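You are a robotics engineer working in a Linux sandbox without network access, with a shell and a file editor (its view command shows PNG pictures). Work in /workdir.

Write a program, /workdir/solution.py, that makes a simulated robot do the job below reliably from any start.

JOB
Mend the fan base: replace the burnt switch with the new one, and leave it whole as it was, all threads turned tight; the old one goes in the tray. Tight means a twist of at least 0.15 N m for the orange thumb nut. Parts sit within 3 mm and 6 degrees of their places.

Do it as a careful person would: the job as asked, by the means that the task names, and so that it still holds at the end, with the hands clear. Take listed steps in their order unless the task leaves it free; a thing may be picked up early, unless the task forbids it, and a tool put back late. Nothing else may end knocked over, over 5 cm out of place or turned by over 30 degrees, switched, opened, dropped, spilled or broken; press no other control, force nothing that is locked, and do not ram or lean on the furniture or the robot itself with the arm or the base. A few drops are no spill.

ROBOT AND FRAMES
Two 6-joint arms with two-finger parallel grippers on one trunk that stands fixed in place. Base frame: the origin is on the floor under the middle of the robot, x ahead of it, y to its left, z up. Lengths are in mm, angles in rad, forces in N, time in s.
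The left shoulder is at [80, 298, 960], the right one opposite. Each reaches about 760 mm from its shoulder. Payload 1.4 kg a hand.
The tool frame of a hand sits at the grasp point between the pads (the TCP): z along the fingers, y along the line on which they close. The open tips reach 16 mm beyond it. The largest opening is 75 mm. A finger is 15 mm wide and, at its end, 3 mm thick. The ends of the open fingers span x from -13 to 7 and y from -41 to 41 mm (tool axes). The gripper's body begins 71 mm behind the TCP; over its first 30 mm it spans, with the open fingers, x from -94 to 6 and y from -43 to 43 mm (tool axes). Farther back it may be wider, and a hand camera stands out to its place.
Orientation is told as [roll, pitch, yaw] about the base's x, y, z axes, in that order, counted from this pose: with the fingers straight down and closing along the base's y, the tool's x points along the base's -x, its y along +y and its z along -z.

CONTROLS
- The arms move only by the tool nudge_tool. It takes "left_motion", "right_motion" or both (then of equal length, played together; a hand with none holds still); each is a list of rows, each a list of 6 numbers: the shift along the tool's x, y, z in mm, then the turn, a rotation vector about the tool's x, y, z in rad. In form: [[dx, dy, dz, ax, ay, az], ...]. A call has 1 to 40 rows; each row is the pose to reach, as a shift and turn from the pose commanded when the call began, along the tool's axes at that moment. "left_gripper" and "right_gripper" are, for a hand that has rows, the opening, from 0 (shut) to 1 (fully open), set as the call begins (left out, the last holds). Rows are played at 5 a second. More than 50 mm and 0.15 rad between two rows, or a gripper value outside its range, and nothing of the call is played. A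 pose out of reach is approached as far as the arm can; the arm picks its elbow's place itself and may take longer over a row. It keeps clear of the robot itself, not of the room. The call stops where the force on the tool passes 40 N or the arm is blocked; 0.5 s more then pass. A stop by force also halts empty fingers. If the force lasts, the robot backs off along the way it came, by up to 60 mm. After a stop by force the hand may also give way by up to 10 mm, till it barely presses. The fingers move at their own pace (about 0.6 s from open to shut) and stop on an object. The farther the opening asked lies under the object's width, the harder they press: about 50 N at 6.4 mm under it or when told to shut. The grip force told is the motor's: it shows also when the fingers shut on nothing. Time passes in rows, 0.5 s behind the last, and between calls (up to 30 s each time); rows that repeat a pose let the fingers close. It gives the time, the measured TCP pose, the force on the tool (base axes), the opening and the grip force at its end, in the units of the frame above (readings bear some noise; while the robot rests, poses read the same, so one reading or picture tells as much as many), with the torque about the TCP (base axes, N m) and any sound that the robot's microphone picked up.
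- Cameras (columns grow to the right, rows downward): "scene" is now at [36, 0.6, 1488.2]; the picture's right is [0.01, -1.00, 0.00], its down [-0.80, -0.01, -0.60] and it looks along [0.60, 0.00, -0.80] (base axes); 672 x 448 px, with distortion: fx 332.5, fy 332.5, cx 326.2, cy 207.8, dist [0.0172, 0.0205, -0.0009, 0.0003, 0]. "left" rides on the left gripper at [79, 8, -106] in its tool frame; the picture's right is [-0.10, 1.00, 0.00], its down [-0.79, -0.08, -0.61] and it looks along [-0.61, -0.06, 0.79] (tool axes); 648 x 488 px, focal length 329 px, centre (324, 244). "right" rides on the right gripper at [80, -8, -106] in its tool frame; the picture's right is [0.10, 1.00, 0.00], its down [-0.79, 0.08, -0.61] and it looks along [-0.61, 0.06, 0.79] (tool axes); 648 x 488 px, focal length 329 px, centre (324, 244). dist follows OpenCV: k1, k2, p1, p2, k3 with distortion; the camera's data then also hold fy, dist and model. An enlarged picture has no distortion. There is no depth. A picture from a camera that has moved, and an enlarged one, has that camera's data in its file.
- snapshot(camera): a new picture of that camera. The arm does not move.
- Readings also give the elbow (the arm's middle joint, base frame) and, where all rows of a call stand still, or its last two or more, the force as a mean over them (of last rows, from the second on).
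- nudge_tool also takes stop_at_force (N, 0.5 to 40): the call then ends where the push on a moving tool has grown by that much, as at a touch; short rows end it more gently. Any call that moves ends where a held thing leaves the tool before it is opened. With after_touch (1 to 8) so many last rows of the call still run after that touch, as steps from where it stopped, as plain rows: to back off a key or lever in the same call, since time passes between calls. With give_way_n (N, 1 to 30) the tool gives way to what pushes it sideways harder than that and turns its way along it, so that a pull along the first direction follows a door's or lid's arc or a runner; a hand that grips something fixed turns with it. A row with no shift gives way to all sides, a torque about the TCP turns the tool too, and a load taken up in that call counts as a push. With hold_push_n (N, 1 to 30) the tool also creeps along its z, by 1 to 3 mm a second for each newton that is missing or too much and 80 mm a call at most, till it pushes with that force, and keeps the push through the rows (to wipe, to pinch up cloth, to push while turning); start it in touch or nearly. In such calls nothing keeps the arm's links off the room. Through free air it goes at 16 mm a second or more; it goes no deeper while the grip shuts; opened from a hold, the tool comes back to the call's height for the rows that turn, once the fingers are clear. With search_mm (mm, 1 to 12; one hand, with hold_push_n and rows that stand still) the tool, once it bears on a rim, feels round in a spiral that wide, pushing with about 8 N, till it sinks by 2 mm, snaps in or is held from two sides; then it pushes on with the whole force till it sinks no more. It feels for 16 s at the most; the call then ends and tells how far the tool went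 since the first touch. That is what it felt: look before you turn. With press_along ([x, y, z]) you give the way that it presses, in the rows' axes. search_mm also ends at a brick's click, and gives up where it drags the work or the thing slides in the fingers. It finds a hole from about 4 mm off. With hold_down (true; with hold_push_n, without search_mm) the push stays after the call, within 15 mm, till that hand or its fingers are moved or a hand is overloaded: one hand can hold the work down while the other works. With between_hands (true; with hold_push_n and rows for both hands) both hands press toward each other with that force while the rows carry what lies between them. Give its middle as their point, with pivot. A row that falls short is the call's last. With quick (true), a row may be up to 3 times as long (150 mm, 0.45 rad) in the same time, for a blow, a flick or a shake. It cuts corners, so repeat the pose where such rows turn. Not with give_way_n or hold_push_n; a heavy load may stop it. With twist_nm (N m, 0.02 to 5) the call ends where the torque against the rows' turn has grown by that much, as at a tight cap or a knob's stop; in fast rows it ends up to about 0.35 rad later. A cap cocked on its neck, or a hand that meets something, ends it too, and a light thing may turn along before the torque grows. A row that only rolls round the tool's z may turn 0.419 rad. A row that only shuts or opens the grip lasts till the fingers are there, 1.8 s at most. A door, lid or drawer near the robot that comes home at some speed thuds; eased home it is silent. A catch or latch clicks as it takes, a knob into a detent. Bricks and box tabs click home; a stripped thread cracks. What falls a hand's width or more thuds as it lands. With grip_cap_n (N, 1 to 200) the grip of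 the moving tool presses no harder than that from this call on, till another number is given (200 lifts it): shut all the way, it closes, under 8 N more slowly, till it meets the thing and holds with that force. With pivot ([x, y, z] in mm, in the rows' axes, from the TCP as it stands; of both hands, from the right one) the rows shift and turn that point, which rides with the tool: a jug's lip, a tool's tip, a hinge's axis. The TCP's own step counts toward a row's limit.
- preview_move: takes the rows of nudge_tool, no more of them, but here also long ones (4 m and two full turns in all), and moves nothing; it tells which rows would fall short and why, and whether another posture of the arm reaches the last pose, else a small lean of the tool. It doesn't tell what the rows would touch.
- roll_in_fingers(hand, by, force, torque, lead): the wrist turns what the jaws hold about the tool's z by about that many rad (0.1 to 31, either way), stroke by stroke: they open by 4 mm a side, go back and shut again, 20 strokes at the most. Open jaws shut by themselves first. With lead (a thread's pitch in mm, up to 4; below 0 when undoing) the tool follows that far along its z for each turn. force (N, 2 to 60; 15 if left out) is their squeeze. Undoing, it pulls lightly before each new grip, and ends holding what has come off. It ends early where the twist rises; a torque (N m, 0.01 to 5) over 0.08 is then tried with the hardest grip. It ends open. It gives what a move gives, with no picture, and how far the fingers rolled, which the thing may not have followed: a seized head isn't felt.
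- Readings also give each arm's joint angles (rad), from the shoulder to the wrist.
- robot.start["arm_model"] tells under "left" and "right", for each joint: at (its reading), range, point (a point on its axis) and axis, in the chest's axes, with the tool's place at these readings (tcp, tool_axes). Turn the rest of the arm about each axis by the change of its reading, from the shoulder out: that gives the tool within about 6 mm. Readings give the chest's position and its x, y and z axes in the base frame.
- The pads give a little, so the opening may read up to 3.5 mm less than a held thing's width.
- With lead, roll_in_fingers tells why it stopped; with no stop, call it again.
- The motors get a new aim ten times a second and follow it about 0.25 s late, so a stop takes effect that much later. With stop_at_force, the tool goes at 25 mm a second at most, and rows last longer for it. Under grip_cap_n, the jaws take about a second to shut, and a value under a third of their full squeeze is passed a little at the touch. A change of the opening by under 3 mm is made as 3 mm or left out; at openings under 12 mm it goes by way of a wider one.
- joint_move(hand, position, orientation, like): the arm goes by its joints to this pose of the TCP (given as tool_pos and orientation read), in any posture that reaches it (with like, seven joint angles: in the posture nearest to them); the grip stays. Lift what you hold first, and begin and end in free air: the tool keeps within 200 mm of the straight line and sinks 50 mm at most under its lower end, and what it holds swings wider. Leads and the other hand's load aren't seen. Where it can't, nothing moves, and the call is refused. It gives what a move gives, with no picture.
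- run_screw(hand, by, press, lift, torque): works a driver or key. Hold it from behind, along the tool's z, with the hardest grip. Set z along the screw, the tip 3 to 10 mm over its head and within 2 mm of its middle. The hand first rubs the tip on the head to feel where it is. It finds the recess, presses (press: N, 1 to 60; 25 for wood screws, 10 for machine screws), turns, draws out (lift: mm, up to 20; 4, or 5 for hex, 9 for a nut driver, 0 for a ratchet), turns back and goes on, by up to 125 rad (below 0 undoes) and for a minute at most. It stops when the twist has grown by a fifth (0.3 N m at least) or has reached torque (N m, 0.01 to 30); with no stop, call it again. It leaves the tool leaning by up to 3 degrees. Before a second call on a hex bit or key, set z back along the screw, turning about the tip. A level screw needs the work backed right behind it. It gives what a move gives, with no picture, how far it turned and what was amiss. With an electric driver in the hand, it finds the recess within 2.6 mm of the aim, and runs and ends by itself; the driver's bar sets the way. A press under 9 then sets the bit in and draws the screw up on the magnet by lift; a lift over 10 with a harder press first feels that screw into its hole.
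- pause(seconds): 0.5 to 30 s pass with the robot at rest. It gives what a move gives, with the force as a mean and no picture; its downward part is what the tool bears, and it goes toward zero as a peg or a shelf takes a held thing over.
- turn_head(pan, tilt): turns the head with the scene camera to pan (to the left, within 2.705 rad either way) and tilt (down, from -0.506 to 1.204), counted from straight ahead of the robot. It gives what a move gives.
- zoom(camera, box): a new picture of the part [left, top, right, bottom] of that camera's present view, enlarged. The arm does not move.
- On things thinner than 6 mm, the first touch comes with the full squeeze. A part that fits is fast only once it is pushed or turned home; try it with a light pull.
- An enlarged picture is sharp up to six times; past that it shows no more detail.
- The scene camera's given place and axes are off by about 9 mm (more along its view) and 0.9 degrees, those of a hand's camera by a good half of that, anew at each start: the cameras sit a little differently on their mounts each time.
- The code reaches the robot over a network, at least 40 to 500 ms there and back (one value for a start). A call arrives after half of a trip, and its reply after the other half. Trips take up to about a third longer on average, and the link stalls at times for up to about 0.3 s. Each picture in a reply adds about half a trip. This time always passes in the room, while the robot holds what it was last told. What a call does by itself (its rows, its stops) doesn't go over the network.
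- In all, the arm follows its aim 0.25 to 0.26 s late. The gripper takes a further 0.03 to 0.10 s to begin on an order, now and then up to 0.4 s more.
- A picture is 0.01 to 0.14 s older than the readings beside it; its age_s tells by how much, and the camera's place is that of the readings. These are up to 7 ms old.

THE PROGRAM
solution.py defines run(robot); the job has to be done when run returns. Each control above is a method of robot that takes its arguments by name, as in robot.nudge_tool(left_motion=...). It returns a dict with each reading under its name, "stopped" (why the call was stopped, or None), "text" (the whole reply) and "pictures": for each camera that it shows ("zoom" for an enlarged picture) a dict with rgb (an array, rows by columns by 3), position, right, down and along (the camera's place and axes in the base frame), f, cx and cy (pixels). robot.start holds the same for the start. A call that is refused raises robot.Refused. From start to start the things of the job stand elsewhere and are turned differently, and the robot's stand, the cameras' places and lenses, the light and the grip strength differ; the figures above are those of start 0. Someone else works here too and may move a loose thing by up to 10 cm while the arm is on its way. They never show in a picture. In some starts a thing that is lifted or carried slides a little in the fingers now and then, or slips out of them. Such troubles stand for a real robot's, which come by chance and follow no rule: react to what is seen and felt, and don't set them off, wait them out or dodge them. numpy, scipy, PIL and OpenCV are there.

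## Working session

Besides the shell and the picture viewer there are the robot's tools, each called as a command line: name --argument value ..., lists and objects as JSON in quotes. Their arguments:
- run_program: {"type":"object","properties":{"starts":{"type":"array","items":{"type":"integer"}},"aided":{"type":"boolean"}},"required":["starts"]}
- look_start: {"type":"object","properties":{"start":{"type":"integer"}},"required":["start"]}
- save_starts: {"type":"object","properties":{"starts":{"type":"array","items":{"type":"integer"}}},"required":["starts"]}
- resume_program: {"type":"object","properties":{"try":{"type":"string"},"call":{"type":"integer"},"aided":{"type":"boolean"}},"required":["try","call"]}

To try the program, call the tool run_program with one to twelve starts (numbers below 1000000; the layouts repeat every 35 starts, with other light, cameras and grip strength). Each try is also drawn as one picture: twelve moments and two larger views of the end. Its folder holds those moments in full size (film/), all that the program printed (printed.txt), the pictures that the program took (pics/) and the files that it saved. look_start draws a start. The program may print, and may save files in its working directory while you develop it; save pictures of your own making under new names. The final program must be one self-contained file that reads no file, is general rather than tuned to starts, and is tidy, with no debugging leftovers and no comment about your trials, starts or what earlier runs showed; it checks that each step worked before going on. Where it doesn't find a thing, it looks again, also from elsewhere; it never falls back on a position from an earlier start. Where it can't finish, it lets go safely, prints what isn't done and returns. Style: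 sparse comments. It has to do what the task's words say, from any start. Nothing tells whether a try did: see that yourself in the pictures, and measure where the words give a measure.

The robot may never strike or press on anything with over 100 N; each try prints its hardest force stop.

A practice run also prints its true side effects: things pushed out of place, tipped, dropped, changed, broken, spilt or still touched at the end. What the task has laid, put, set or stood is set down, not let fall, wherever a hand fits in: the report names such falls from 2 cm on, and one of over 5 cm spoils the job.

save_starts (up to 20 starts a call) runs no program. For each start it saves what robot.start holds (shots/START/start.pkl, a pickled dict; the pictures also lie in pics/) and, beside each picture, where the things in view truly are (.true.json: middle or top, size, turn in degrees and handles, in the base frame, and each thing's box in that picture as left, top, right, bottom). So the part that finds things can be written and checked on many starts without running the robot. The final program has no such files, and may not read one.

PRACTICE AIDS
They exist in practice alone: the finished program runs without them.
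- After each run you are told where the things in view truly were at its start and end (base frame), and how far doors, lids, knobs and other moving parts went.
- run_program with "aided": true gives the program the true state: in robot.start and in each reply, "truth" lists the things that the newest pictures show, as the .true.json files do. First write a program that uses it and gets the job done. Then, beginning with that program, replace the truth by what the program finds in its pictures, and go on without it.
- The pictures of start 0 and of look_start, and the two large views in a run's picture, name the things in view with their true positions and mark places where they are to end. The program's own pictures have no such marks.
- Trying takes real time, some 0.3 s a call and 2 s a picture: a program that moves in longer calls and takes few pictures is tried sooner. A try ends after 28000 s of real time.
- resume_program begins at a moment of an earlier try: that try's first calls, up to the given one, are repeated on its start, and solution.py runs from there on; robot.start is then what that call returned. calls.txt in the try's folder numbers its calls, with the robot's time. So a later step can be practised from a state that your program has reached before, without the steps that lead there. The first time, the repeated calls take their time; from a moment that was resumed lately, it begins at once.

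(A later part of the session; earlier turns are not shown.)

```bash
cd /workdir && cat src/h_plan.py
```

```text
# ---------------------------------------------------------------- planning

ALL_ROUND = grid_moves(turns=np.arange(24) * 15 * DEG)
STOPOVER = 2.5
# For tight spots: the cost of a grip that is off the middle, shallower, rolled, or begun with less opening.
GRIP_CHANGES = [(abs(x) + 0.4 * z + abs(roll) / 0.1 + narrower / 6, x, shift(z=12 - z) @ pose(rx(roll)) @ shift(z=-12), narrower)
                for x, z, roll, narrower in itertools.product((0, 1, -1, 2, -2), (0, 2.5), (0, 0.14, -0.14), (0, 6))]


def ease(arm, terrain, tools, width, lift):
    """The cost of each tool pose; infinite where the arm cannot come down to it from lift above."""
    cost = np.full(len(tools), np.inf)
    high = raised(tools, lift)
    spare = np.minimum(arm.spare(tools), np.maximum(arm.spare(high), arm.spare(leaned(arm.hand, high, 3 * DEG))))
    k = np.flatnonzero(spare > 0)
    skin, q = hand_skin(arm.hand, width), arm.joints_for(tools[k])
    tips, body = skin[skin[:, 2] > -12], skin[skin[:, 2] <= -12]
    wrist = tools[k, :3, 3] - tools[k, :3, :3] @ WRIST_TO_TCP
    pitch, azimuth = q[:, 1:4].sum(1) - np.pi / 2, -SIDE[arm.hand] * q[:, 0]
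    hinge = wrist - WRIST * np.c_[np.cos(pitch) * np.cos(azimuth), np.cos(pitch) * np.sin(azimuth), -np.sin(pitch)]
    cost[k] = np.exp(-spare[k] / 0.09) + 1.5 * np.exp((Q_LOW[2] - q[:, 2]) / 0.1)
    cost[k[np.minimum(terrain.above(wrist, 44), terrain.above(hinge, 44)) < 48]] = np.inf
    for points, margin, least, price in ((tips, 2, 0.5, np.inf), (body, 0, 0, np.inf), (body, 2, 2, 3), (tips, 6, 0.5, 0.5)):
        k = np.flatnonzero(np.isfinite(cost))
        cost[k[terrain.gaps(tools[k], points, margin) < least]] += price
    for margin, weight in ((6, 1.), (14, 0.5)):
        cost[k] += weight * np.exp(-np.maximum(terrain.gaps(tools[k], body, margin), -4) / 7)
    for T in arm.shunned:
        like = np.einsum('nij,ij->n', tools[:, :3, :3], T[:3, :3]) > 1 + 2 * np.cos(12 * DEG)
        cost += 1.5 * (like & (np.linalg.norm(tools[:, :3, 3] - T[:3, 3], axis=1) < 40))
    return cost


def leaning(tools):
    return np.arccos(np.clip(-tools[..., 2, 2], -1, 1))


def route(arm, terrain, goal, skin):
    """Tool poses that lead to the goal, as low as they can and clear of everything."""
    start = arm.pose
    first, last = arm.joints_for(start), arm.joints_for(goal)
    count = int(2 + max(gap(start, goal)[0] / 18, np.abs(last - first).max() / 0.09))
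    t = np.linspace(0, 1, count)[:, None]
    swept = np.array([arm.pose_at(q) for q in first + t * (last - first)])
    line = start[:3, 3] + t * (goal[:3, 3] - start[:3, 3])
    aside = np.cross(UP, line[-1] - line[0])
    best = (np.inf, None)
    for places in [swept[:, :3, 3]] + [line + bulge * np.sin(np.pi * t) * aside for bulge in (0, .2, -.2, .4, -.4)]:
        path = swept.copy()
        path[:, :3, 3] = places
        for _ in range(2):
            lowest = path[:, 2, 3] + np.maximum(22 - terrain.gaps(path, skin, 20), 0)
            path[:, 2, 3] = np.minimum(np.maximum.accumulate(lowest), np.maximum.accumulate(lowest[::-1])[::-1])
            q = np.clip(arm.joints_for(path, 0.4), Q_LOW - 0.05, Q_HIGH + 0.05)
            path = np.array([arm.pose_at(row) for row in q])
        steps = np.linalg.norm(np.diff(np.r_[line[:1], path[:, :3, 3], line[-1:]], axis=0), axis=1)
        room = terrain.gaps(path, skin, 10).min()
        cost = steps.sum() + 3 * path[:, 2, 3].mean() + 40 * max(15 - room, 0) + 2 * (steps[0] + steps[-1])
        if room > 3 and np.abs(np.diff(q, axis=0)).max() < 0.35 and cost < best[0]:
            best = (cost, path)
    if best[1] is None:
        arm.shunned.append(goal)
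        raise Trouble(f'the {arm.hand} hand finds no free way')
    return list(best[1])


def vantage(room, arm, point, distance, but=()):
    """A tool pose from which the hand's camera looks at a point from about that far."""
    toward = np.arctan2(*(point - shoulder(arm.hand))[1::-1])
    tries, costs = [], []
    for turn, lean, far in itertools.product(span(1.5, 0.25), np.arange(-0.5, 0.7, 0.1), (1, 1.25, 1.5, 1.8, 2.2)):
        R = tool_axes(toward + turn, lean)
        tries.append(pose(R, point - R @ (arm.mount[:3, 3] + far * distance * unit([-0.4, 0, 0.92]))))
        costs.append(far + 0.1 * abs(turn) + 0.3 * abs(lean))
    tries, terrain = np.array(tries), room.terrain()
    costs += ease(arm, terrain, tries, 75, 0) + 9 * (terrain.gaps(tries, hand_skin(arm.hand, 75), 20) < 25)
    solids = room.solids(but)
    for k in np.argsort(costs)[:(costs < 9).sum()]:
        if not any(s.hides(apply(tries[k], arm.mount[:3, 3]), point[None])[0] for s in solids):
            return tries[k], costs[k]
    return None, np.inf


class Goal:
    """Poses at which a part may end, with their costs; suits tells which tool poses may leave it there."""

    def __init__(self, poses, costs=0., fine=False, suits=None):
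        self.poses, self.costs, self.fine, self.suits = np.array(poses), np.zeros(len(poses)) + costs, fine, suits


def free_places(room, part, rests, wish, count):
    """Poses on the bare table, at the spots that cost least by their room and by wish, and those costs."""
    taken = room.solids([part]) + [s for other in room.parts if other is not part for s in other.reserved]
    room_left = ndimage.distance_transform_edt(room.bare & ~footprint(taken)) * CELL
    spots = np.dstack(np.meshgrid(MAP_X[::8], MAP_Y[::8], [room.table], indexing='ij')).reshape(-1, 3)
    inner = np.ptp(part.shape.corners[:, :2], axis=0).min() / 2
    free = room_left[cells(spots)] - inner
    reach = np.min([np.abs(np.linalg.norm((spots - shoulder(hand))[:, :2], axis=1) - 370) for hand in SIDE], 0)
    brink = ndimage.distance_transform_edt(room.top)[cells(spots)] * CELL - min(inner, 30)
    costs = wish(spots) + np.exp(-free / 30) + 2.5 * np.exp(-brink / 35) + (reach / (220 if part.small else 110)) ** 2
    costs[free < 12] = np.inf
    chosen = []
    for k in np.argsort(costs)[:np.isfinite(costs).sum()]:
        if len(chosen) < count and all(np.linalg.norm(spots[k] - spots[other]) > 40 for other in chosen):
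            chosen.append(k)
    poses, prices = [], []
    for rest in rests:
        rest = shift(*-apply(rest, part.shape.middle)[:2]) @ rest
        for k, T in itertools.product(chosen, ALL_ROUND @ rest):
            T = shift(*spots[k]) @ T
            if room_left[cells(apply(T, part.skin))].min() > 8:
                poses.append(T)
                prices.append(costs[k])
    return np.reshape(poses, (-1, 4, 4)), np.array(prices)


class Plan:
    """The cheapest way to get a part to its goal, putting it down in between for another grip or hand if need be."""

    def __init__(self, room, part, goal, but=()):
        self.room, self.arms, self.part, self.goal = room, room.arms, part, goal
        self.terrain = room.terrain([part, *but])
        self.usable = np.where(part.usable, 0, np.inf)
        self.held = (self.costs(goal.poses, goal.fine, goal.suits) + goal.costs[:, None, None]).min(0, initial=np.inf) + self.usable
        self.stops = None

    def add_stops(self):
        """Works out the cost of going on from each stopover, and lowers that of holding the part by each grip."""
        if self.stops is not None:
            return
        part, ends = self.part, (self.part.middle, self.goal.poses[self.goal.costs.argmin(), :3, 3])
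        self.stops, prices = free_places(self.room, part, part.rests[:3], lambda P: sum(np.linalg.norm(P - e, axis=1) for e in ends) / 900, 36)
        self.slack = np.array([part.slack_at(T) for T in self.stops])
        take = self.costs(self.stops)
        rings = take.reshape(len(take), len(self.arms), -1, part.ring)
        give = np.min([np.roll(rings, k, 3).reshape(take.shape) + self.tilting(k * part.step, 0)[:, None, None] for k in range(-2, 3)], 0)
        for _ in range(3):
            self.onward = STOPOVER + prices + (take + self.held).min((1, 2))
            self.held = np.minimum(self.held, (give + self.onward[:, None, None]).min(0, initial=np.inf) + self.usable)

    def tilting(self, angle, more):
        return np.where(abs(angle) <= self.slack + more, 0.4 * (angle / self.slack) ** 2, np.inf)

    def price(self, arm, tools, opening, fine, suits):
        """The cost of holding the part with the tool at each pose."""
        cost = np.full(len(tools), np.inf)
        k = (np.abs(tools[:, 2, 1]) < 0.45) & (tools[:, 2, 2] < -0.45)
        if suits is not None:
            k[k] = suits(arm, tools[k])
        cost[k] = ease(arm, self.terrain, tools[k], opening, self.part.lift if fine else 40)
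        return cost + (3 if fine else 0.5) * leaning(tools) ** 2 + 3 * tools[:, 2, 1] ** 2

    def costs(self, poses, fine=False, suits=None, change=np.eye(4), narrower=0):
        """By pose, arm and grip."""
        part = self.part
        costs = np.empty((len(poses), len(self.arms), len(part.grips)))
        for (a, arm), width in itertools.product(enumerate(self.arms), set(part.widths)):
            k = part.widths == width
            tools = (poses[:, None] @ (part.grips[k] @ change)).reshape(-1, 4, 4)
            costs[:, a, k] = self.price(arm, tools, part.opening(width) - narrower, fine, suits).reshape(len(poses), k.sum())
        return costs + (part.widths != part.widths[0]) * (3 if fine else 0.1)

    def grip(self):
        """The arm, the grip, its width and the opening with which to take the part from where it lies."""
        part = self.part
        take = self.costs(part.pose[None], part.seated)[0]
        if not (take + self.held).min() < (take + self.usable).min() + self.held.min() + STOPOVER:
            self.add_stops()
        best = (np.inf, None)
        for penalty, aside, change, narrower in GRIP_CHANGES[:1 if part.seated else None]:
            if penalty + self.held.min() < best[0]:
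                change = shift(aside * (3 if part.small else 15)) @ change
                costs = self.costs(part.pose[None], part.seated, None, change, narrower)[0] + self.held + penalty
                a, g = np.unravel_index(costs.argmin(), costs.shape)
                if costs[a, g] < best[0]:
                    best = (costs[a, g], self.arms[a], part.grips[g] @ change, part.widths[g], part.opening(part.widths[g]) - narrower)
        if best[1] is None:
            raise Trouble(f'no hand can take the {part.name} to its place')
        trace('plan', self, *best)  # DEV
        return best[1:]

    def leaving(self, tools, fine=False, suits=None):
        """The cost of letting go at each tool pose; a part that has slid up in the fingers may end just short of the table."""
        arm, opening = self.part.arm, self.part.opening(self.part.width)
        costs = self.price(arm, tools, opening, fine, suits)
        return costs if fine else np.minimum(costs, self.price(arm, raised(tools, 4), opening, fine, suits) + 1.5)

    def place(self):
        """Where to put the part that a hand holds, and whether that is the goal."""
        part, goal = self.part, self.goal
        grip = inv(part.in_hand)
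        ends = self.leaving(goal.poses @ grip, goal.fine, goal.suits) + goal.costs
        best = (ends.min(), goal.poses[ends.argmin()], True)
        if best[0] < self.held.min() + STOPOVER:
            return best[1:]
        self.add_stops()
        for angle in span(2 * part.step, part.step / 2):
            point = shift(*apply(part.in_hand, part.shape.middle))
            tools = self.stops @ grip @ point @ pose(ry(angle)) @ inv(point)
            costs = self.leaving(tools) + self.tilting(angle, 2 * DEG) + self.onward
            if costs.min(initial=np.inf) < best[0]:
                best = (costs.min(), tools[costs.argmin()] @ part.in_hand, False)
        if not np.isfinite(best[0]):
            raise Trouble(f'there is no place for the {part.name}')
        return best[1:]


def parking(room, part):
    """Places on the table for a part that is taken off the base."""
    def wish(P):
        crowd = sum(np.exp(-(np.linalg.norm(P - t.middle, axis=1) - part.shape.radius) / 70) for t in (room.new, room.tray) if t.pose is not None)
        return np.linalg.norm(P - part.home[:3, 3], axis=1) / 250 + 2 * crowd

    poses, costs = free_places(room, part, part.rests[:1], wish, 40)
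    if len(poses) == 0:
        raise Trouble(f'there is no room for the {part.name}')
    return Goal(poses, costs)


def tray_floor(room, part):
    spots = room.tray.pose @ grid_moves((0, -22, 22), zs=[4])
    rests = [shift(*-apply(rest, part.shape.middle)[:2]) @ rest for rest in part.rests]
    return Goal([S @ T @ rest for S in spots for T in ALL_ROUND for rest in rests], np.repeat([0, 0.5, 0.5], len(ALL_ROUND) * len(rests)))


def in_seat(room, part):
    return Goal([part.home], fine=True)


def stroke_for(room, nut):
    """The arm that turns a nut best, and the tool poses of its anticlockwise stroke."""
    terrain, step = room.terrain([nut]), 8 * DEG
    best = (np.inf, None, None)
    for arm, g in itertools.product(room.arms, range(-8, 7)):
        tools = nut.home @ grid_moves(turns=np.arange(90) * step) @ nut.grips[g % nut.ring]
        costs = ease(arm, terrain, tools, nut.opening(nut.widths[0]), 18) / 2 + 2 * leaning(tools) ** 2
        for i, n in itertools.product(range(45), range(5, 26)):
            cost = costs[i:i + n].max() + 2 / ((n - 1) * step)
            if cost < best[0]:
                best = (cost, arm, tools[i:i + n])
    if best[1] is None:
        raise Trouble(f'no hand can turn the {nut.name}')
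    return best[1:]


def sweep(stroke):
    """The anticlockwise turns that a stroke makes."""
    return (len(stroke) - 1) * heading(stroke[1] @ inv(stroke[0])) / (2 * np.pi)


def about(nut, angles):
    """The motions that turn things about a nut's stud."""
    return nut.home @ grid_moves(turns=angles) @ inv(nut.home)


def on_stud(room, nut):
    """The nut on its stud, held so that the hand can go on clockwise."""
    terrain = room.terrain([nut])

    def suits(arm, tools):
        return np.all([ease(arm, terrain, M @ tools, nut.opening(nut.widths[0]), 18) < 4 for M in about(nut, [-24 * DEG, -48 * DEG])], 0)

    return Goal(nut.home @ grid_moves(turns=np.arange(45) * 8 * DEG), suits=suits)
```

```bash
cd /workdir && cat src/i_hands.py src/j_job.py
```

```text
# ---------------------------------------------------------------- handling parts

def loose_at(thing, sigmas):
    """The covariance of a thing's pose, from sigmas along and about the room's axes through its middle."""
    return spread_about(inv(thing.pose) @ shift(*thing.middle), sigmas)


class Hands:
    """Finds, takes, carries and puts down parts, with one arm at a time."""

    def __init__(self, room):
        self.room = room

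    def load(self, arm):
        return next((part for part in self.room.parts if part.arm is arm), None)

    def travel(self, arm, goal, opening=None):
        part, skin = self.load(arm), hand_skin(arm.hand, max(arm.width, opening or 0))
        if part:
            skin = np.r_[skin, apply(part.in_hand, part.skin)]
        path = route(arm, self.room.terrain(), goal, skin)
        arm.trim, arm.aim = np.zeros(6), goal
        arm.follow(path[:1] + path + path[-1:] + [goal], opening, rest=1, step=22, turn=0.14)

    def rest(self, arm):
        if not arm.resting:
            self.travel(arm, arm.pose_at(Q_REST))
            arm.resting = True

    def use(self, arm):
        """Gets the other arm out of the way; an arm's first task is to see how it stands to the base."""
        room = self.room
        for other in room.arms:
            if other is not arm:
                self.rest(other)
        if arm.fixed_at is None:
            tool, _ = vantage(room, arm, apply(room.base.pose, [0, 0, 80]), 250, [room.base] + room.parts)
            if tool is not None:
                self.travel(arm, tool, 75)
                if not self.orient(arm):
                    raise Trouble(f'the {arm.hand} hand does not see the base')

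    # ------------------------------------------------------------ looking

    def orient(self, arm, view=None):
        base = self.room.base
        return arm.sight(view or arm.picture(), base.shape, base.pose, self.room.blockers(base)) is not None

    def found(self, part, T, doubt):
        level = self.room.lying(part, T)
        part.pose, part.lost, part.doubt = T if level is None else level, False, doubt
        self.room.note_seat(part)

    def spot(self, view, part, close_up, doubt):
        """Looks for a part in a picture, and in enlarged parts of it."""
        room = self.room
        if not part.small and room.find_moved(view, part):
            self.found(part, part.pose, doubt)
            return True
        for at in room.hints(view, part)[:3] if part.small or not view.hand else []:
            T = room.recognise(close_up([at], 1.8 * part.shape.radius), part, at)
            if T is not None:
                self.found(part, T, doubt)
                return True
        return False

    def look_for(self, arm, part):
        view = arm.picture()
        self.orient(arm, view)
        return self.spot(view, part, arm.close_up, 4)

    def look_at(self, point, part):
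        """Looks for a part round a point, with the hand that gets the better view."""
        views = [(arm, *vantage(self.room, arm, point, 190 if part.small else 280, [part])) for arm in self.room.arms]
        arm, tool, _ = min(views, key=lambda view: view[2])
        if tool is None:
            return False
        self.use(arm)
        self.travel(arm, tool, 75)
        return self.look_for(arm, part)

    def search(self, part):
        """Looks for a part with the hand that is out, then with the head, then in the places that the head cannot see."""
        room = self.room
        if any(self.look_for(arm, part) for arm in room.arms if not arm.resting):
            return
        for arm in room.arms:
            self.rest(arm)
        view = room.face(room.base.middle if part.pose is None else part.middle)
        if self.spot(view, part, room.scene, 7):
            if part.small:
                self.look_at(part.middle, part)
        elif not any(self.look_at(point, part) for point in room.hints(view, part)[:4] + room.unseen(view, part)):
            raise Trouble(f'the {part.name} is not to be found')

    def locate(self, arm, part, within):
        """Sees just where a part lies that is expected within so many mm."""
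        room = self.room
        self.orient(arm)
        view = arm.close_up(apply(part.pose, part.shape.corners), 8 + 2.5 * within)
        level, turn = room.lying(part, part.pose, 2 * DEG, 1) is not None, min(within / part.shape.radius, 0.12)
        loose = loose_at(part, [within, within] + ([0.3, .004, .004] if level else [within, turn, turn]) + [turn])
        T = arm.sight(view, part.shape, part.pose, room.blockers(part), loose, lambda fit: part.matches(view, fit, room.obstacles(view, part)))
        if T is not None:
            level = room.lying(part, T, 4 * DEG, 3)
            part.pose, part.doubt = T if level is None else level, 4
        elif not self.look_for(arm, part):
            part.lost = True
            raise Trouble(f'the {part.name} is not where it was')

    def locate_tray(self, arm):
        """Sees just where the tray stands, and gives how it has moved."""
        room, tray, before = self.room, self.room.tray, self.room.tray.pose
        view = arm.picture()
        T = arm.sight(view, tray.shape, tray.pose, room.blockers(tray), loose_at(tray, [5, 5, 1, .004, .004, .04]))
        if T is not None:
            tray.pose = raised(levelled(T), room.table - T[2, 3])
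            return tray.pose @ inv(before)
        if not room.find_moved(view, tray):
            self.rest(arm)
            room.find_tray(room.face(tray.middle))
        raise Trouble('the tray is not where it was')

    def measure(self, part):
        """Sees how a part sits in the fingers."""
        arm = part.arm
        view = arm.close_up(apply(arm.pose @ part.in_hand, part.shape.corners), 10)
        pads = inv(part.in_hand) @ shift(z=8)
        for wide in (1, 3):
            spread = spread_about(pads, np.array([1.5 * wide, 0.4, 1.5 * wide, .012, .06 * wide, .012]))
            fit = track(view, part.shape, inv(arm.mount) @ part.in_hand, spread)
            trace('measure', part, view, fit)  # DEV
            if part.matches(view, fit):
                part.in_hand = arm.mount @ fit.T
                return True
        return False

    def observe(self, part):
        """Sees how a held part stands to the base."""
        arm, room = part.arm, self.room
        oriented = self.orient(arm)
        self.measure(part)
        return oriented

    def observe_from_above(self, part, height_doubt=1.5):
        """The same with the head's camera, for a part that hides the base from the hand's."""
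        room, T = self.room, part.arm.pose @ part.in_hand
        if not room.frame.inside(room.frame.pixel(T[:3, 3]), 90):
            room.face(room.base.middle)
        view = room.scene(np.r_[apply(T, part.shape.corners), apply(room.base.pose, room.base.shape.corners)], 10)
        spread = spread_about(inv(T) @ shift(*T[:3, 3]), [2.5, 2.5, height_doubt, .008, .008, .02])
        back = inv(view.cam)
        fit = track(view, part.shape, back @ T, spread, placed(room.robot_solids(), back))
        trace('above', part, view, fit)  # DEV
        if fit.count > 30 and fit.share > 0.35:
            part.in_hand = inv(part.arm.pose) @ view.cam @ fit.T

    # ------------------------------------------------------------ taking and letting go

    def headroom(self, part, tool):
        """How far the tool has to rise for its tips to be over the part."""
        return apply(part.pose, part.shape.corners)[:, 2].max() - apply(tool, [1, 0, 16])[2] + 4

    def check_grip(self, arm, part, width):
        if not -4.5 < arm.width - width < 1.3:
            raise Trouble(f'the fingers missed the {part.name}')

    def between_pads(self, arm, part, T):
        """A part's pose in the tool frame, once the pads have shut on it at T."""
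        held = inv(arm.pose) @ T
        axis = np.eye(3)[np.abs(held[1, :3]).argmax()] if part.twins < 3 else unit(held[1, :3] * [1, 1, 0] + [0, 0, round(held[1, 2])])
        centre = part.grip_centre(axis)
        R = swing(held[:3, :3] @ axis * np.sign(held[1, :3] @ axis), Y_AXIS) @ held[:3, :3]
        return pose(R, apply(held, centre) * [1, 0, 1] - R @ centre)

    def hold(self, arm, part, in_hand, width):
        part.arm, part.in_hand, part.width, part.seated, part.lost = arm, in_hand, width, False, False

    def take(self, part, arm, grip, width, opening):
        """Picks a part up; False if it lies so far from where it was thought that the grip has to be chosen anew."""
        self.use(arm)
        planned = part.pose
        over = self.headroom(part, planned @ grip)
        self.travel(arm, raised(planned @ grip, over + 22), opening)
        for height, within in ((over, part.doubt), (0, 2)):
            if not part.seated:
                self.locate(arm, part, within)
            elif not self.orient(arm):
                raise Trouble('the base is not to be seen')
            moved, turned_by = gap(planned, part.pose)
            if moved > 7 or turned_by > 7 * DEG:
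                return False
            arm.aim = part.pose @ grip
            arm.settle(raised(arm.aim, height), 1.2 if height else 0.7, 9 if height else over)
        arm.shut(part.squeeze)
        self.check_grip(arm, part, width)
        held = self.between_pads(arm, part, part.pose)
        if not arm.pull(32):
            raise Trouble(f'the {part.name} does not come loose')
        self.hold(arm, part, held, width)
        arm.follow([raised(arm.aim, part.lift)], rest=1, step=8)
        self.measure(part)
        return True

    def let_go(self, part):
        arm = part.arm
        arm.relax()
        part.pose = arm.pose @ part.in_hand
        arm.open(part.opening(part.width))
        part.arm = None
        arm.follow([raised(arm.pose, self.headroom(part, arm.pose) + 12)], rest=1, step=8)

    def put_down(self, part, target, in_tray=False):
        arm, room = part.arm, self.room
        self.travel(arm, raised(target, 45 if in_tray else 25) @ inv(part.in_hand))
        self.observe(part)
        if in_tray:
            target = self.locate_tray(arm) @ target
        arm.aim = target @ inv(part.in_hand)
        if not np.isfinite(ease(arm, room.terrain(), raised(arm.aim, 6)[None], part.opening(part.width), 20)[0]):
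            raise Trouble(f'the {part.name} has slid in the fingers')
        arm.settle(raised(arm.aim, 8), 2)
        arm.sink(raised(arm.aim, 8), 30, 4)
        if arm.force[2] < 4 or (arm.pose @ part.in_hand)[2, 3] > target[2, 3] + 9:
            raise Trouble(f'the {part.name} did not meet the table where expected')
        self.let_go(part)
        level = room.lying(part, part.pose, 25 * DEG)
        part.pose = part.pose if level is None or in_tray else level
        self.locate(arm, part, 3)

    def recover(self):
        """Gets the hand that is out into free air, and notes if it has lost what it held."""
        for arm in self.room.arms:
            part = self.load(arm)
            if arm.resting:
                continue
            if arm.aim is not None:
                arm.shunned.append(arm.aim)
            try:
                if part:
                    arm.shut(part.squeeze)
                if part and abs(arm.width - part.width) > 5:
                    part.pose, part.arm, part.lost = arm.pose @ part.in_hand, None, True
                if not self.load(arm):
                    arm.open(min(75, max(arm.width + 10, 30)))
                if arm.pose[2, 3] < self.room.table + 170 and arm.pull(32):
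                    arm.follow([raised(arm.pose, 20)], rest=1, step=8)
            except Trouble as trouble:
                print(trouble)


# ---------------------------------------------------------------- the job

TIGHT = 0.42  # as read; the joints' friction makes up about 0.1 N m of it


class Repair(Hands):
    """Takes the base apart, swaps the switches and puts it together again."""

    def insist(self, step, *things, tries=8):
        """Repeats a step until it reports that it is done."""
        troubles = []
        for _ in range(3 * tries):
            try:
                if step(*things):
                    return
            except (Trouble, self.room.robot.Refused) as trouble:
                troubles.append(trouble)
                trace('trouble', trouble)  # DEV
                self.recover()
                if len(troubles) == tries:
                    break
        raise Trouble(troubles[-1] if troubles else 'it did not come right')

    def carry(self, part, goal_for):
        """Gets a part into a hand, and gives the place to leave it at if that is its goal; else leaves it on the way."""
        plan = Plan(self.room, part, goal_for(self.room, part))
        if part.arm is None and not self.take(part, *plan.grip()):
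            return None
        target, last = plan.place()
        trace('place', part.name, target, last)  # DEV
        if last:
            return target
        self.put_down(part, target)
        return None

    def find(self, part):
        if part.lost:
            self.search(part)

    def set_aside(self, part):
        self.find(part)
        if part.arm is None and self.room.lying(part, part.pose) is not None and self.room.out_of_the_way(part):
            part.reserved = []
            return True
        target = self.carry(part, parking)
        if target is not None:
            self.put_down(part, target)
        return False

    def discard(self, part):
        self.find(part)
        if not self.room.in_tray(part):
            target = self.carry(part, tray_floor)
            if target is not None:
                self.put_down(part, target, in_tray=True)
        return self.room.in_tray(part)

    # ------------------------------------------------------------ seating

    def align(self, part, home, height, near):
        """Brings a held part to that height over its seat."""
        arm = part.arm
        for k in range(3):
            arm.aim = raised(home, height) @ inv(part.in_hand)
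            arm.settle(arm.aim, 0.75 * near)
            if not self.observe(part) or part is self.room.cover:
                self.observe_from_above(part)
            arm.aim = raised(home, height) @ inv(part.in_hand)
            miss = arm.miss(arm.aim)
            if np.linalg.norm(miss[:2]) < near and abs(miss[2]) < 3 and np.linalg.norm(miss[3:]) < (1 + near / 2) * DEG:
                return

    def height(self, part, home):
        return (part.arm.pose @ part.in_hand)[2, 3] - home[2, 3]

    def enter(self, part, home, push):
        """Lowers a held part into its seat; if it lands on the edge, it is lifted a little and tried beside."""
        arm = part.arm
        self.travel(arm, raised(home, part.lift) @ inv(part.in_hand))
        if not self.observe(part):
            self.observe_from_above(part)
        for aside in [(0, 0), (0, 0), (1.5, 0), (-1.5, 0), (0, 1.5), (0, -1.5)]:
            self.align(part, home @ shift(*aside), part.mouth + 4, 1.2)
            arm.heard = ''
            pressed = arm.sink(arm.aim, part.mouth + 18, push)
            trace('enter', part.name, arm.pose @ part.in_hand, self.height(part, home))  # DEV
            if self.height(part, home) < part.mouth / 2 or part in self.room.nuts:
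                return pressed
        raise Trouble(f'the {part.name} does not go into its seat')

    def put_back(self, part):
        self.find(part)
        home = self.carry(part, in_seat)
        if home is None:
            return False
        arm = part.arm
        pressed = self.enter(part, home, 5)
        if 'snap' not in arm.heard:
            arm.sink(pressed, 26, part.push)
        fast, arm.heard = part is not self.room.new or 'snap' in arm.heard, ''
        self.let_go(part)
        return self.check_seat(arm, part, home) and fast

    def check_seat(self, arm, part, expected):
        part.pose = expected
        self.locate(arm, part, 2)
        trace('seat', part.name, part.pose)  # DEV
        self.room.note_seat(part)
        return part.seated

    # ------------------------------------------------------------ thumb nuts

    def at_nut(self, nut, tools, more=0.):
        return raised(tools, PITCH * np.clip(nut.turns, 0, THREAD) + more)

    def come_to(self, nut, arm, stroke):
        """Brings the open hand down round a nut on its stud."""
        self.use(arm)
        self.travel(arm, raised(stroke[-1], 24), nut.opening(nut.widths[0]))
        self.orient(arm)
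        arm.follow(raised(stroke[::-1], 24), rest=1, turn=0.15)
        if not self.orient(arm):
            raise Trouble('the base is not to be seen')
        arm.aim = self.at_nut(nut, stroke[0])
        arm.settle(arm.aim, 1.2, 18)
        # Should the turning be broken off, the nut has to be looked at anew.
        nut.lost = True

    def turn(self, nut, arm, stroke, force, **stop):
        """Grips a nut and turns it; gives the part of the stroke that was made before the twist rose."""
        if arm.follow(self.at_nut(nut, stroke), 0, wait=1, turn=0.15, grip_cap_n=force, **stop):
            stroke = stroke[:np.clip(np.argmin([gap(T, arm.pose)[1] for T in stroke]) + 1, 2, len(stroke) - 1)]
        nut.turns += sweep(stroke)
        self.check_grip(arm, nut, nut.widths[0])
        return stroke

    def swing_back(self, nut, arm, stroke):
        begin = self.at_nut(nut, stroke[0])
        arm.follow([*self.at_nut(nut, stroke[::-1], 3), begin], nut.opening(nut.widths[0]), wait=1, turn=0.15)
        miss = np.linalg.norm(arm.miss(begin)[:3])
        if miss > 10:
            raise Trouble(f'the fingers caught on something by the {nut.name}')
        arm.steer(begin, [0.6, 0.6, 0.6, 0, 0, 0])
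        if miss > 2.5:
            arm.settle(begin, 1.5)

    def lift_off(self, nut, arm, stroke):
        """Pulls lightly at the nut at the end of a stroke, and keeps it if it comes off."""
        held = self.between_pads(arm, nut, arm.pose @ inv(stroke[-1]) @ turned(nut.home, 2 * np.pi * sweep(stroke)))
        if not arm.pull(7):
            return False
        self.hold(arm, nut, held, nut.widths[0])
        arm.follow([raised(stroke[-1], nut.lift)], rest=1, step=8)
        self.measure(nut)
        return True

    def undo(self, nut):
        arm, stroke = stroke_for(self.room, nut)
        self.come_to(nut, arm, stroke)
        while nut.turns < 2 * THREAD:
            self.turn(nut, arm, stroke, nut.squeeze if nut.turns > 0.6 else 45)
            if nut.turns > THREAD - 0.3 and self.lift_off(nut, arm, stroke):
                return
            self.swing_back(nut, arm, stroke)
        raise Trouble(f'the {nut.name} does not come off')

    def take_off(self, nut):
        self.find(nut)
        if nut.seated:
            self.undo(nut)
        return self.set_aside(nut)

    def start_thread(self, nut):
        """Sets a nut on its stud and gives it a first turn under a light push."""
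        home = self.carry(nut, on_stud)
        if home is None:
            return
        arm = nut.arm
        pressed = self.enter(nut, home, nut.push)
        stroke = about(nut, np.arange(22) * -8 * DEG)
        costs = ease(arm, self.room.terrain(), stroke @ home @ inv(nut.in_hand), nut.opening(nut.width), 18)
        stroke = stroke[:max(7, np.r_[costs > 4, True].argmax())] @ pressed
        arm.follow(stroke, turn=0.15)
        trace('started', arm.pose @ nut.in_hand)  # DEV
        self.let_go(nut)
        if self.check_seat(arm, nut, raised(nut.home, THREAD * PITCH)):
            nut.turns = THREAD + sweep(stroke)

    def tighten(self, nut, arm, stroke):
        """Turns on slowly with a hard grip; gives whether the nut got tight."""
        arm.shut(45)
        self.check_grip(arm, nut, nut.widths[0])
        stroke = about(nut, np.arange(min(20, int(-sweep(stroke) * 120))) * -3 * DEG) @ stroke[0]
        for k, T in enumerate(stroke[1:], 2):
            arm.follow([self.at_nut(nut, T)])
            if arm.torque[2] > TIGHT:
                arm.follow([self.at_nut(nut, stroke[k - 2])], nut.opening(nut.widths[0]), wait=1)
                return True
        nut.turns += sweep(stroke)
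        self.swing_back(nut, arm, stroke)
        return False

    def put_on(self, nut):
        self.find(nut)
        if not nut.seated:
            self.start_thread(nut)
            return False
        arm, stroke = stroke_for(self.room, nut)
        stroke, proof = stroke[::-1], nut.turns - 1
        self.come_to(nut, arm, stroke)
        while nut.turns > -2.5:
            made = self.turn(nut, arm, stroke, nut.squeeze, twist_nm=0.15)
            if nut.turns < proof:
                proof = -np.inf
                if self.lift_off(nut, arm, made):
                    raise Trouble(f'the {nut.name} has not caught its thread')
            self.swing_back(nut, arm, made)
            if len(made) < len(stroke) and self.tighten(nut, arm, stroke):
                trace('tight', nut.turns)  # DEV
                arm.follow([raised(arm.pose, 22)], rest=1, step=8)
                nut.lost = False
                if self.check_seat(arm, nut, nut.home) and nut.turns < 2.5:
                    return True
                if nut.seated:
                    self.undo(nut)
                raise Trouble(f'the {nut.name} binds before it is down')
        raise Trouble(f'the {nut.name} does not get tight')

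    # ------------------------------------------------------------ all of it

    def get_ready(self):
        room = self.room
        for arm in room.arms:
            if arm.frame is None:
                arm.calibrate(View(room.robot.start['pictures'][arm.hand]))
        for arm in sorted(room.arms, key=lambda arm: arm.pose[2, 3]):
            self.rest(arm)
        if not room.top.any():
            room.survey()
        self.search(room.new)
        for part in (room.cover, room.battery):
            goal = parking(room, part)
            plan = Plan(room, part, goal, room.parts)
            costs = (plan.costs(part.home[None], True) + plan.costs(goal.poses)).min((1, 2)) + goal.costs
            part.reserved = placed(part.shape.solids, goal.poses[costs.argmin()])
        return True

    def withdraw(self):
        """Sets down what a hand still holds, and takes the hands away."""
        for part in self.room.parts:
            if part.arm:
                self.set_aside(part)
                return False
        for arm in self.room.arms:
            self.rest(arm)
        return True

    def steps(self):
        room = self.room
        return [('find the parts', self.get_ready),
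                *[(f'take off the {nut.name}', self.take_off, nut) for nut in room.nuts],
                ('take off the cover', self.set_aside, room.cover),
                ('take out the battery', self.set_aside, room.battery),
                ('put the burnt switch in the tray', self.discard, room.burnt),
                ('fit the new switch', self.put_back, room.new),
                ('put the battery back', self.put_back, room.battery),
                ('put the cover back', self.put_back, room.cover),
                *[(f'screw on the {nut.name}', self.put_on, nut) for nut in room.nuts]]


def run(robot):
    repair = Repair(Room(robot))
    steps = repair.steps()
    for k, (_, *step) in enumerate(steps):
        try:
            repair.insist(*step)
        except Trouble as trouble:
            print(f'Stopped: {trouble}. Not done: {"; ".join(left[0] for left in steps[k:])}.')
            break
    else:
        print('The switch is replaced and the base is whole again.')
    try:
        repair.insist(repair.withdraw, tries=3)
    except Trouble as trouble:
        print(f'The hands are not clear: {trouble}.')
```

```bash
cd /workdir && ls dev && cat dev/mk.sh dev/mkx.sh && cat dev/lib.py dev/mock.py dev/map.py dev/off.py dev/ed.py
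```

```text
a.png
b.png
ba.py
devlog.py
ed.py
ev.sh
exp0.py
exp1.py
exp2.py
exp3.py
fingerpar.pkl
io_.py
kin.py
lg.sh
lib.py
m1.pkl
m1.py
m2.pkl
m2.py
m3.pkl
m3.py
m4.py
m5.py
m6.py
m7.py
main.py
map.py
mk.sh
mkx.sh
mock.py
models.py
mont.py
off.py
scenes0.png
scenes1.png
scenes2.png
summ.py
t1.py
t10.py
t2.py
t3.py
t4.py
t5.py
t6.py
t7.py
t8.py
t9.py
vis.py
#!/bin/sh
# usage: mk.sh [resume pickle] ; env LAST, TRIES
cd /workdir
cat src/*.py dev/devlog.py > solution.py
echo "RESUME='$1'; LAST=${LAST:-99}; TRIES=${TRIES:-6}" >> solution.py
cat dev/main.py >> solution.py
#!/bin/sh
# mkx.sh experiment.py [state.pkl] : src + devlog + experiment (defines go(robot,R,J))
cd /workdir
cat src/*.py dev/devlog.py > solution.py
echo "RESUME='$2'" >> solution.py
cat $1 >> solution.py
cat >> solution.py <<'F'
def run(robot):
    robot=Counted(robot)
    R=ROOM[0]=Room(robot); J=Repair(R)
    if RESUME:
        restore(R,pickle.load(open(RESUME,'rb')))
    try: go(robot,R,J)
    except Exception as e:
        log(traceback.format_exc()); print('failed',CALLS[0],repr(e))
F
import sys,glob,json,pickle; sys.path.insert(0,'/workdir/dev')
for _f in sorted(glob.glob('/workdir/src/*.py')): exec(compile(open(_f).read(),_f,'exec'))
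from io_ import load
from PIL import Image
np.set_printoptions(precision=2,suppress=True,linewidth=200)
def trace(*a,**k): pass
def log(*a): print(*a)
def draw(view,e,T,sc=2,col=(255,0,255),img=None,r=14):
    if img is None: img=cv2.resize(view.rgb,None,fx=sc,fy=sc,interpolation=cv2.INTER_CUBIC)
    if e is None: return img
    uv=view.project(apply(T,e.P if hasattr(e,'P') else e))
    for u in uv:
        if np.abs(u).max()<1e4: cv2.circle(img,tuple(int(x) for x in np.round(((u+0.5)*sc-0.5)*16)),r,col,-1,cv2.LINE_AA,4)
    return img
def sheet(ims,cols,path='/workdir/dev/a.png'):
    h=max(i.shape[0] for i in ims); w=max(i.shape[1] for i in ims)
    W=np.zeros((h*((len(ims)+cols-1)//cols),w*cols,3),np.uint8)
    for j,i in enumerate(ims): W[h*(j//cols):h*(j//cols)+i.shape[0],w*(j%cols):w*(j%cols)+i.shape[1]]=i
    Image.fromarray(W).save(path)
def ortho(view,T,z,box,sc=5):
    """plane z of the model frame; picture: up = +x, left = +y"""
    x0,x1,y0,y1=box
    ys=y1-(np.arange(int((y1-y0)*sc))+.5)/sc; xs=x1-(np.arange(int((x1-x0)*sc))+.5)/sc
    Y,X=np.meshgrid(ys,xs); uv=view.project(apply(T,np.dstack([X,Y,0*X+z]))).astype(np.float32)
    im=cv2.remap(view.rgb,uv[...,0],uv[...,1],cv2.INTER_CUBIC)
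    st=10
    for x in range(int(np.ceil(x0/st))*st,int(x1)+1,st):
        for y in range(int(np.ceil(y0/st))*st,int(y1)+1,st):
            cv2.circle(im,(int((y1-y)*sc),int((x1-x)*sc)),2 if (x or y) else 4,(0,255,255),-1)
    return im
def ba(views,Ts,model,par,free,reaches,group=None,fix=False,prior=0.02,verbose=True):
    """model(par)->Edges, blockers ; Ts model->camera; views of one group share a pose change"""
    Ts=[T.copy() for T in Ts]; par=dict(par); model=frozen(model)
    grp=list(range(len(views))) if group is None else group
    n=max(grp)+1; nf=len(free)
    for reach in reaches:
        e,B=model(par)
        K=[v.shows(apply(T,e.P),placed(B,T)) for v,T in zip(views,Ts)]
        M=[match_edges(v,e.only(k),T,reach*min(max(1,v.f/329/1.5),3)) if k.sum() else None for v,T,k in zip(views,Ts,K)]
        for it in range(3):
            e=model(par)[0]; es=[model({**par,k:par[k]+1e-3})[0] for k in free]
            H=np.zeros((6*n+nf,)*2); g=np.zeros(6*n+nf); allr=[]
            for i,(v,T,k,m) in enumerate(zip(views,Ts,K,M)):
                if m is None: allr.append([0]); continue
                q,nn,w=m
                f=lambda P,TT:((v.project(apply(TT,P[k]))-q)*nn).sum(1)
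                r=f(e.P,T); J=[]
                for j in range(6):
                    x=np.zeros(6); x[j]=1e-3 if j<3 else 1e-5
                    J.append((f(e.P,T@twist(x))-r)/x[j])
                for e2 in es: J.append((f(e2.P,T)-r)/1e-3 if len(e2.P)==len(e.P) else 0*r)
                J=np.array(J).T
                ww=w/(1+(r/max(0.4,reach/4)/max(1,v.f/329/2))**2)**2
                idx=np.r_[6*grp[i]:6*grp[i]+6,6*n:6*n+nf]
                H[np.ix_(idx,idx)]+=J.T@(J*ww[:,None]); g[idx]+=J.T@(ww*r); allr.append(r[w>0])
            H+=np.diag(np.r_[np.tile([1e9 if fix else 1e-2]*3+[1e13 if fix else 100]*3,n),[prior]*nf])
            x=-np.linalg.solve(H,g)
            Ts=[T@twist(x[6*grp[i]:6*grp[i]+6]) for i,T in enumerate(Ts)]
            for k,dx in zip(free,x[6*n:]): par[k]+=dx
    if verbose:
        sd=np.sqrt(np.diag(np.linalg.inv(H))[6*n:])*0.4
        print('med res',np.array([np.median(np.abs(r)) for r in allr]))
        print(', '.join(f'{k}={par[k]:.2f}({s:.2f})' for k,s in zip(free,sd)))
    return Ts,par
class FakeRobot:
    def __init__(s,start): s.start=start
def arm_from(path,hand='left'):
    A=Arm(FakeRobot(pickle.load(open('/workdir/shots/4/start.pkl','rb'))),hand); A.__dict__.update(pickle.load(open(path,'rb'))); return A
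def handview(A,path,width):
    v=View(load(path)); v.reading=v.told@inv(TOLD_MOUNT[A.hand]); v.cam=A.true_of(v.reading)@A.mount
    v.hand=placed(hand_solids(width),inv(A.mount)); return v

def frozen(model):
    ns=[]
    def m(p):
        old=Edges.line; i=[0]
        def line(self,a,b,high=(0,0,0),layer='grey',n=8):
            if i[0]>=len(ns): ns.append(n)
            i[0]+=1
            return old(self,a,b,high,layer,ns[i[0]-1])
        Edges.line=line
        try: return model(p)
        finally: Edges.line=old
    return m

def fitshape(V,Ts,make,P,free,reaches,prior=0.05):
    Ts=list(Ts); P=dict(P); n=len(V)
    for reach in reaches:
        S=make(P); Es=[]
        # numerical: signed shift of each edge point along model via plane offsets
        for it in range(1):
            H=np.zeros((6*n+len(free),)*2); g=np.zeros(len(H)); Ss=[make({**P,k:P[k]+1e-3}) for k in free]; meds=[]
            for i,(v,T) in enumerate(zip(V,Ts)):
                e=S.edges(inv(T)[:3,3]).seen(v,T); q,nn,w=match_edges(v,e,T,reach)
                f=lambda X,TT:((v.project(apply(TT,X))-q)*nn).sum(1)
                r=f(e.P,T); J=[]
                for j in range(6):
                    x=np.zeros(6); x[j]=1e-3 if j<3 else 1e-5; J.append((f(e.P,T@twist(x))-r)/x[j])
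                for S2 in Ss:
                    X=np.r_[S2.rows[:,:3],S2.marks.P]; d=np.linalg.norm(e.P[:,None]-X[None],axis=2); k=d.argmin(1)
                    J.append(np.where(d.min(1)<3e-3,(f(X[k],T)-r)/1e-3,0))
                J=np.array(J).T; ww=w/(1+(r/max(.6,reach/3))**2)**2
                idx=np.r_[6*i:6*i+6,6*n:len(H)]
                H[np.ix_(idx,idx)]+=J.T@(J*ww[:,None]); g[idx]+=J.T@(ww*r); meds.append(np.median(np.abs(r[w>0])))
            H+=np.diag(np.r_[np.tile([.01]*3+[100]*3,n),[prior*100]*len(free)])
            x=-np.linalg.solve(H,g); Ts=[T@twist(x[6*i:6*i+6]) for i,T in enumerate(Ts)]
            for k,dx in zip(free,x[6*n:]): P[k]+=dx
    print(np.array(meds)); print(', '.join(f'{k}={P[k]:.2f}' for k in P))
    return Ts,P
exec(open('/workdir/dev/lib.py').read())
import time,io,os
src=open('/workdir/dev/devlog.py').read().replace("open('log.txt','w')","io.StringIO()")
exec(src)
DRAW=False
VERB=len(sys.argv)>1 and sys.argv[1]=='v'
notes=[]
def trace(kind,*a):
    if kind=='plan':
        plan,cost,arm,G,w,op=a; T=plan.part.pose@G; var='' if np.abs(plan.part.grips-G).max((1,2)).min()<1e-6 and op==plan.part.opening(w) else 'V'
        notes.append(f"{plan.part.name.split()[0][:4]}:{arm.hand[0]}{var}{np.degrees(np.arcsin(-T[2,0])):.0f}({cost:.1f})")
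    elif kind=='place': notes.append(f">{rel(a[1])[0]:.0f},{rel(a[1])[1]:.0f}"+('' if a[2] else '*'))
    elif kind=='trouble': notes.append(f'!!{a[0]}')
def send(s,commands,grip=None,**o):
    s.resting=False; s.cmd=s.reading=commands[-1]; s.rowsum=getattr(s,'rowsum',0)+len(commands)
    if grip is not None: s.width=grip
Arm.send=send
def sink(s,T,depth,push,**k):
    p=next(p for p in ROOM[0].parts if p.arm is s); s.force=np.array([0,0,push+.1]); s.heard='snap'
    d=8 if depth==30 else max((s.pose@p.in_hand)[2,3]-p.home[2,3],0)
    s.follow([raised(s.pose,-d)]); return s.pose
Arm.sink=sink
Arm.relax=lambda s,*a:None
def orient(s,arm,view=None): arm.fixed_at=arm.pose; return True
Hands.orient=orient
Hands.locate=lambda s,*a:None
Hands.measure=lambda s,*a:True
Hands.observe_from_above=lambda s,*a:True
def grasp(s,arm,part,width): arm.width=width
Hands.check_grip=grasp
Arm.pull=lambda s,f: f>10 or any(n.turns>5.5 and n.lost for n in ROOM[0].nuts)
Hands.locate_tray=lambda s,a:np.eye(4)
Repair.tighten=lambda s,*a:True
_turn=Repair.turn
def turn(s,nut,arm,stroke,f,**k):
    m=_turn(s,nut,arm,stroke,f,**k); return m[:-1] if k and nut.turns<0 else m
Repair.turn=turn
_sf=stroke_for
def stroke_for(room,nut):
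    a,st=_sf(room,nut); notes.append(f"{nut.name[:3]}:{a.hand[0]}{np.degrees(np.arcsin(-st[0][2,0])):.0f}/{8*(len(st)-1)}"); return a,st
def truth_of(k):
    tr={}
    for f in glob.glob(f'shots/{k}/pics/*.true.json'):
        d=json.load(open(f)); d=d if isinstance(d,list) else d.get('things',d)
        for t in d: tr[t['name']]=t
    return tr
def room_of(k):
    R=ROOM[0]=Room(FakeRobot(pickle.load(open(f'shots/{k}/start.pkl','rb'))))
    tr=truth_of(k); c=tr['black base cover']; F=pose(rz((c['yaw']+90)*DEG),c['centre'][:2]+[740])
    like=k if k<12 else 5 if c['yaw']<-100 else 0
    restore(R,pickle.load(open(f'runs/016_start{like}/state1.pkl','rb')))
    E=F@inv(R.base.pose); new=E@R.new.pose
    P=np.dstack(np.meshgrid(MAP_X,MAP_Y,[740.],indexing='ij')).reshape(len(MAP_X),-1,3)
    if k<12:
        back=cells(apply(inv(E),P)); R.bare,R.top=R.bare[back],R.top[back]
        for t in [R.tray,R.leaflet]+R.clutter: t.pose=E@t.pose
    else:
        Q=apply(inv(F),P); R.top=(Q[...,0]>-232)&(Q[...,0]<440)&(Q[...,1]>-590)&(Q[...,1]<610)&(P[...,0]>195)
        R.clutter=[]; R.add_clutter(block(26,55,0,11.5,(-109,-240)).at(F)); R.add_clutter(block(300,100,0,100,(50,-695)).at(F))
        R.tray.pose=pose(rz(tr['tray']['yaw']*DEG),tr['tray']['centre'][:2]+[740])
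        lf=tr.get('leaflet'); R.leaflet.pose=pose(rz((lf['yaw']+90)*DEG),lf['centre'][:2]+[740]) if lf else F@shift(240)
        sw=tr['new switch']; new=pose(rz(sw['yaw']*DEG)@rx(np.pi/2*(1 if k%2 else -1))); new[:3,3]=sw['centre']-new[:3,:3]@R.new.shape.middle
        R.bare=R.top&~(np.abs(Q[...,0]-100)<50)*(np.abs(Q[...,1])<110)|R.top&(np.abs(Q[...,1])>110)
    R.set_base(F)
    if k in(3,6): new[:3,3]=tr['new switch']['centre']-new[:3,:3]@R.new.shape.middle
    if k==6: new=shift(*tr['new switch']['centre'])@pose(rz(109*DEG)@ry(-.3)@rx(np.pi/2*np.sign(new[2,1])))@shift(*-R.new.shape.middle)
    if k in(5,7): new[:3,3]=(tr['new switch']['centre'] if k==5 else [597,115,748.2])-new[:3,:3]@R.new.shape.middle
    R.new.pose=new
    for p in all_parts(R): p.turns=0.; p.reserved=[]
    for A in R.arms:
        A.error[:]=0; A.cmd=A.reading=forward(A.hand,Q_REST); A.resting=True; A.trim=np.zeros(6)
    return R
if __name__=='__main__':
  for k in [int(x) for x in sys.argv[1:] if x.isdigit()] or range(35):
    R=room_of(k)
    if R is None: continue
    J=Repair(R); notes.clear(); t0=time.time()
    J.search=lambda p:setattr(p,'lost',False); R.survey=lambda:None
    try:
        for step in J.steps(): J.insist(*step[1:],tries=5)
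    except Trouble as e: notes.append(f'FAILED {e}')
    print(k,R.base.pose[:2,3].round(),' '.join(dict.fromkeys(notes)),f'{time.time()-t0:.0f}s')
exec(open("/workdir/dev/off.py").read())
def drawmap(R,pts=()):
    im=np.zeros(R.top.shape+(3,),np.uint8); im[R.top]=90; im[R.bare]=160
    for t in R.standing(): im[footprint(t.solids)]=(200,60,60) if t not in R.parts else (250,160,0)
    im[footprint(TRUNK)]=(0,0,200)
    for p in R.parts: im[footprint(p.reserved)&~footprint(R.solids())]=(0,180,0)
    for P in pts: im[cells(np.array(P))]=(255,255,0)
    for h in SIDE:
        i,j=cells(shoulder(h))
        for r in (300,400,500): cv2.circle(im,(int(j),int(i)),r//2,(255,255,255),1)
    return np.ascontiguousarray(im[::-1,::-1])
if __name__=='__main__':
    ims=[]
    for k in map(int,sys.argv[1:]):
        R=room_of(k); J=Repair(R); J.search=lambda p:setattr(p,'lost',False); R.survey=lambda:None
        for step in J.steps()[:5]: J.insist(*step[1:],tries=5)
        ims.append(drawmap(R)); print(k,' '.join(notes)); notes.clear()
    sheet(ims,2)
exec(open('/workdir/dev/mock.py').read().split("if __name"+"__")[0])
def room_from(run,n):
    k=int(run.split('start')[1])%35
    R=ROOM[0]=Room(FakeRobot(pickle.load(open(f'shots/{k}/start.pkl','rb'))))
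    restore(R,pickle.load(open(f'runs/{run}/state{n}.pkl','rb')))
    return R
def sub(path, a, b, n=1):
    path='/workdir/src/'+path+'.py' if '/' not in path else path
    s=open(path).read()
    assert s.count(a)>=1, (path,a)
    assert n!=1 or s.count(a)==1, (path,a,s.count(a))
    open(path,'w').write(s.replace(a,b))
```

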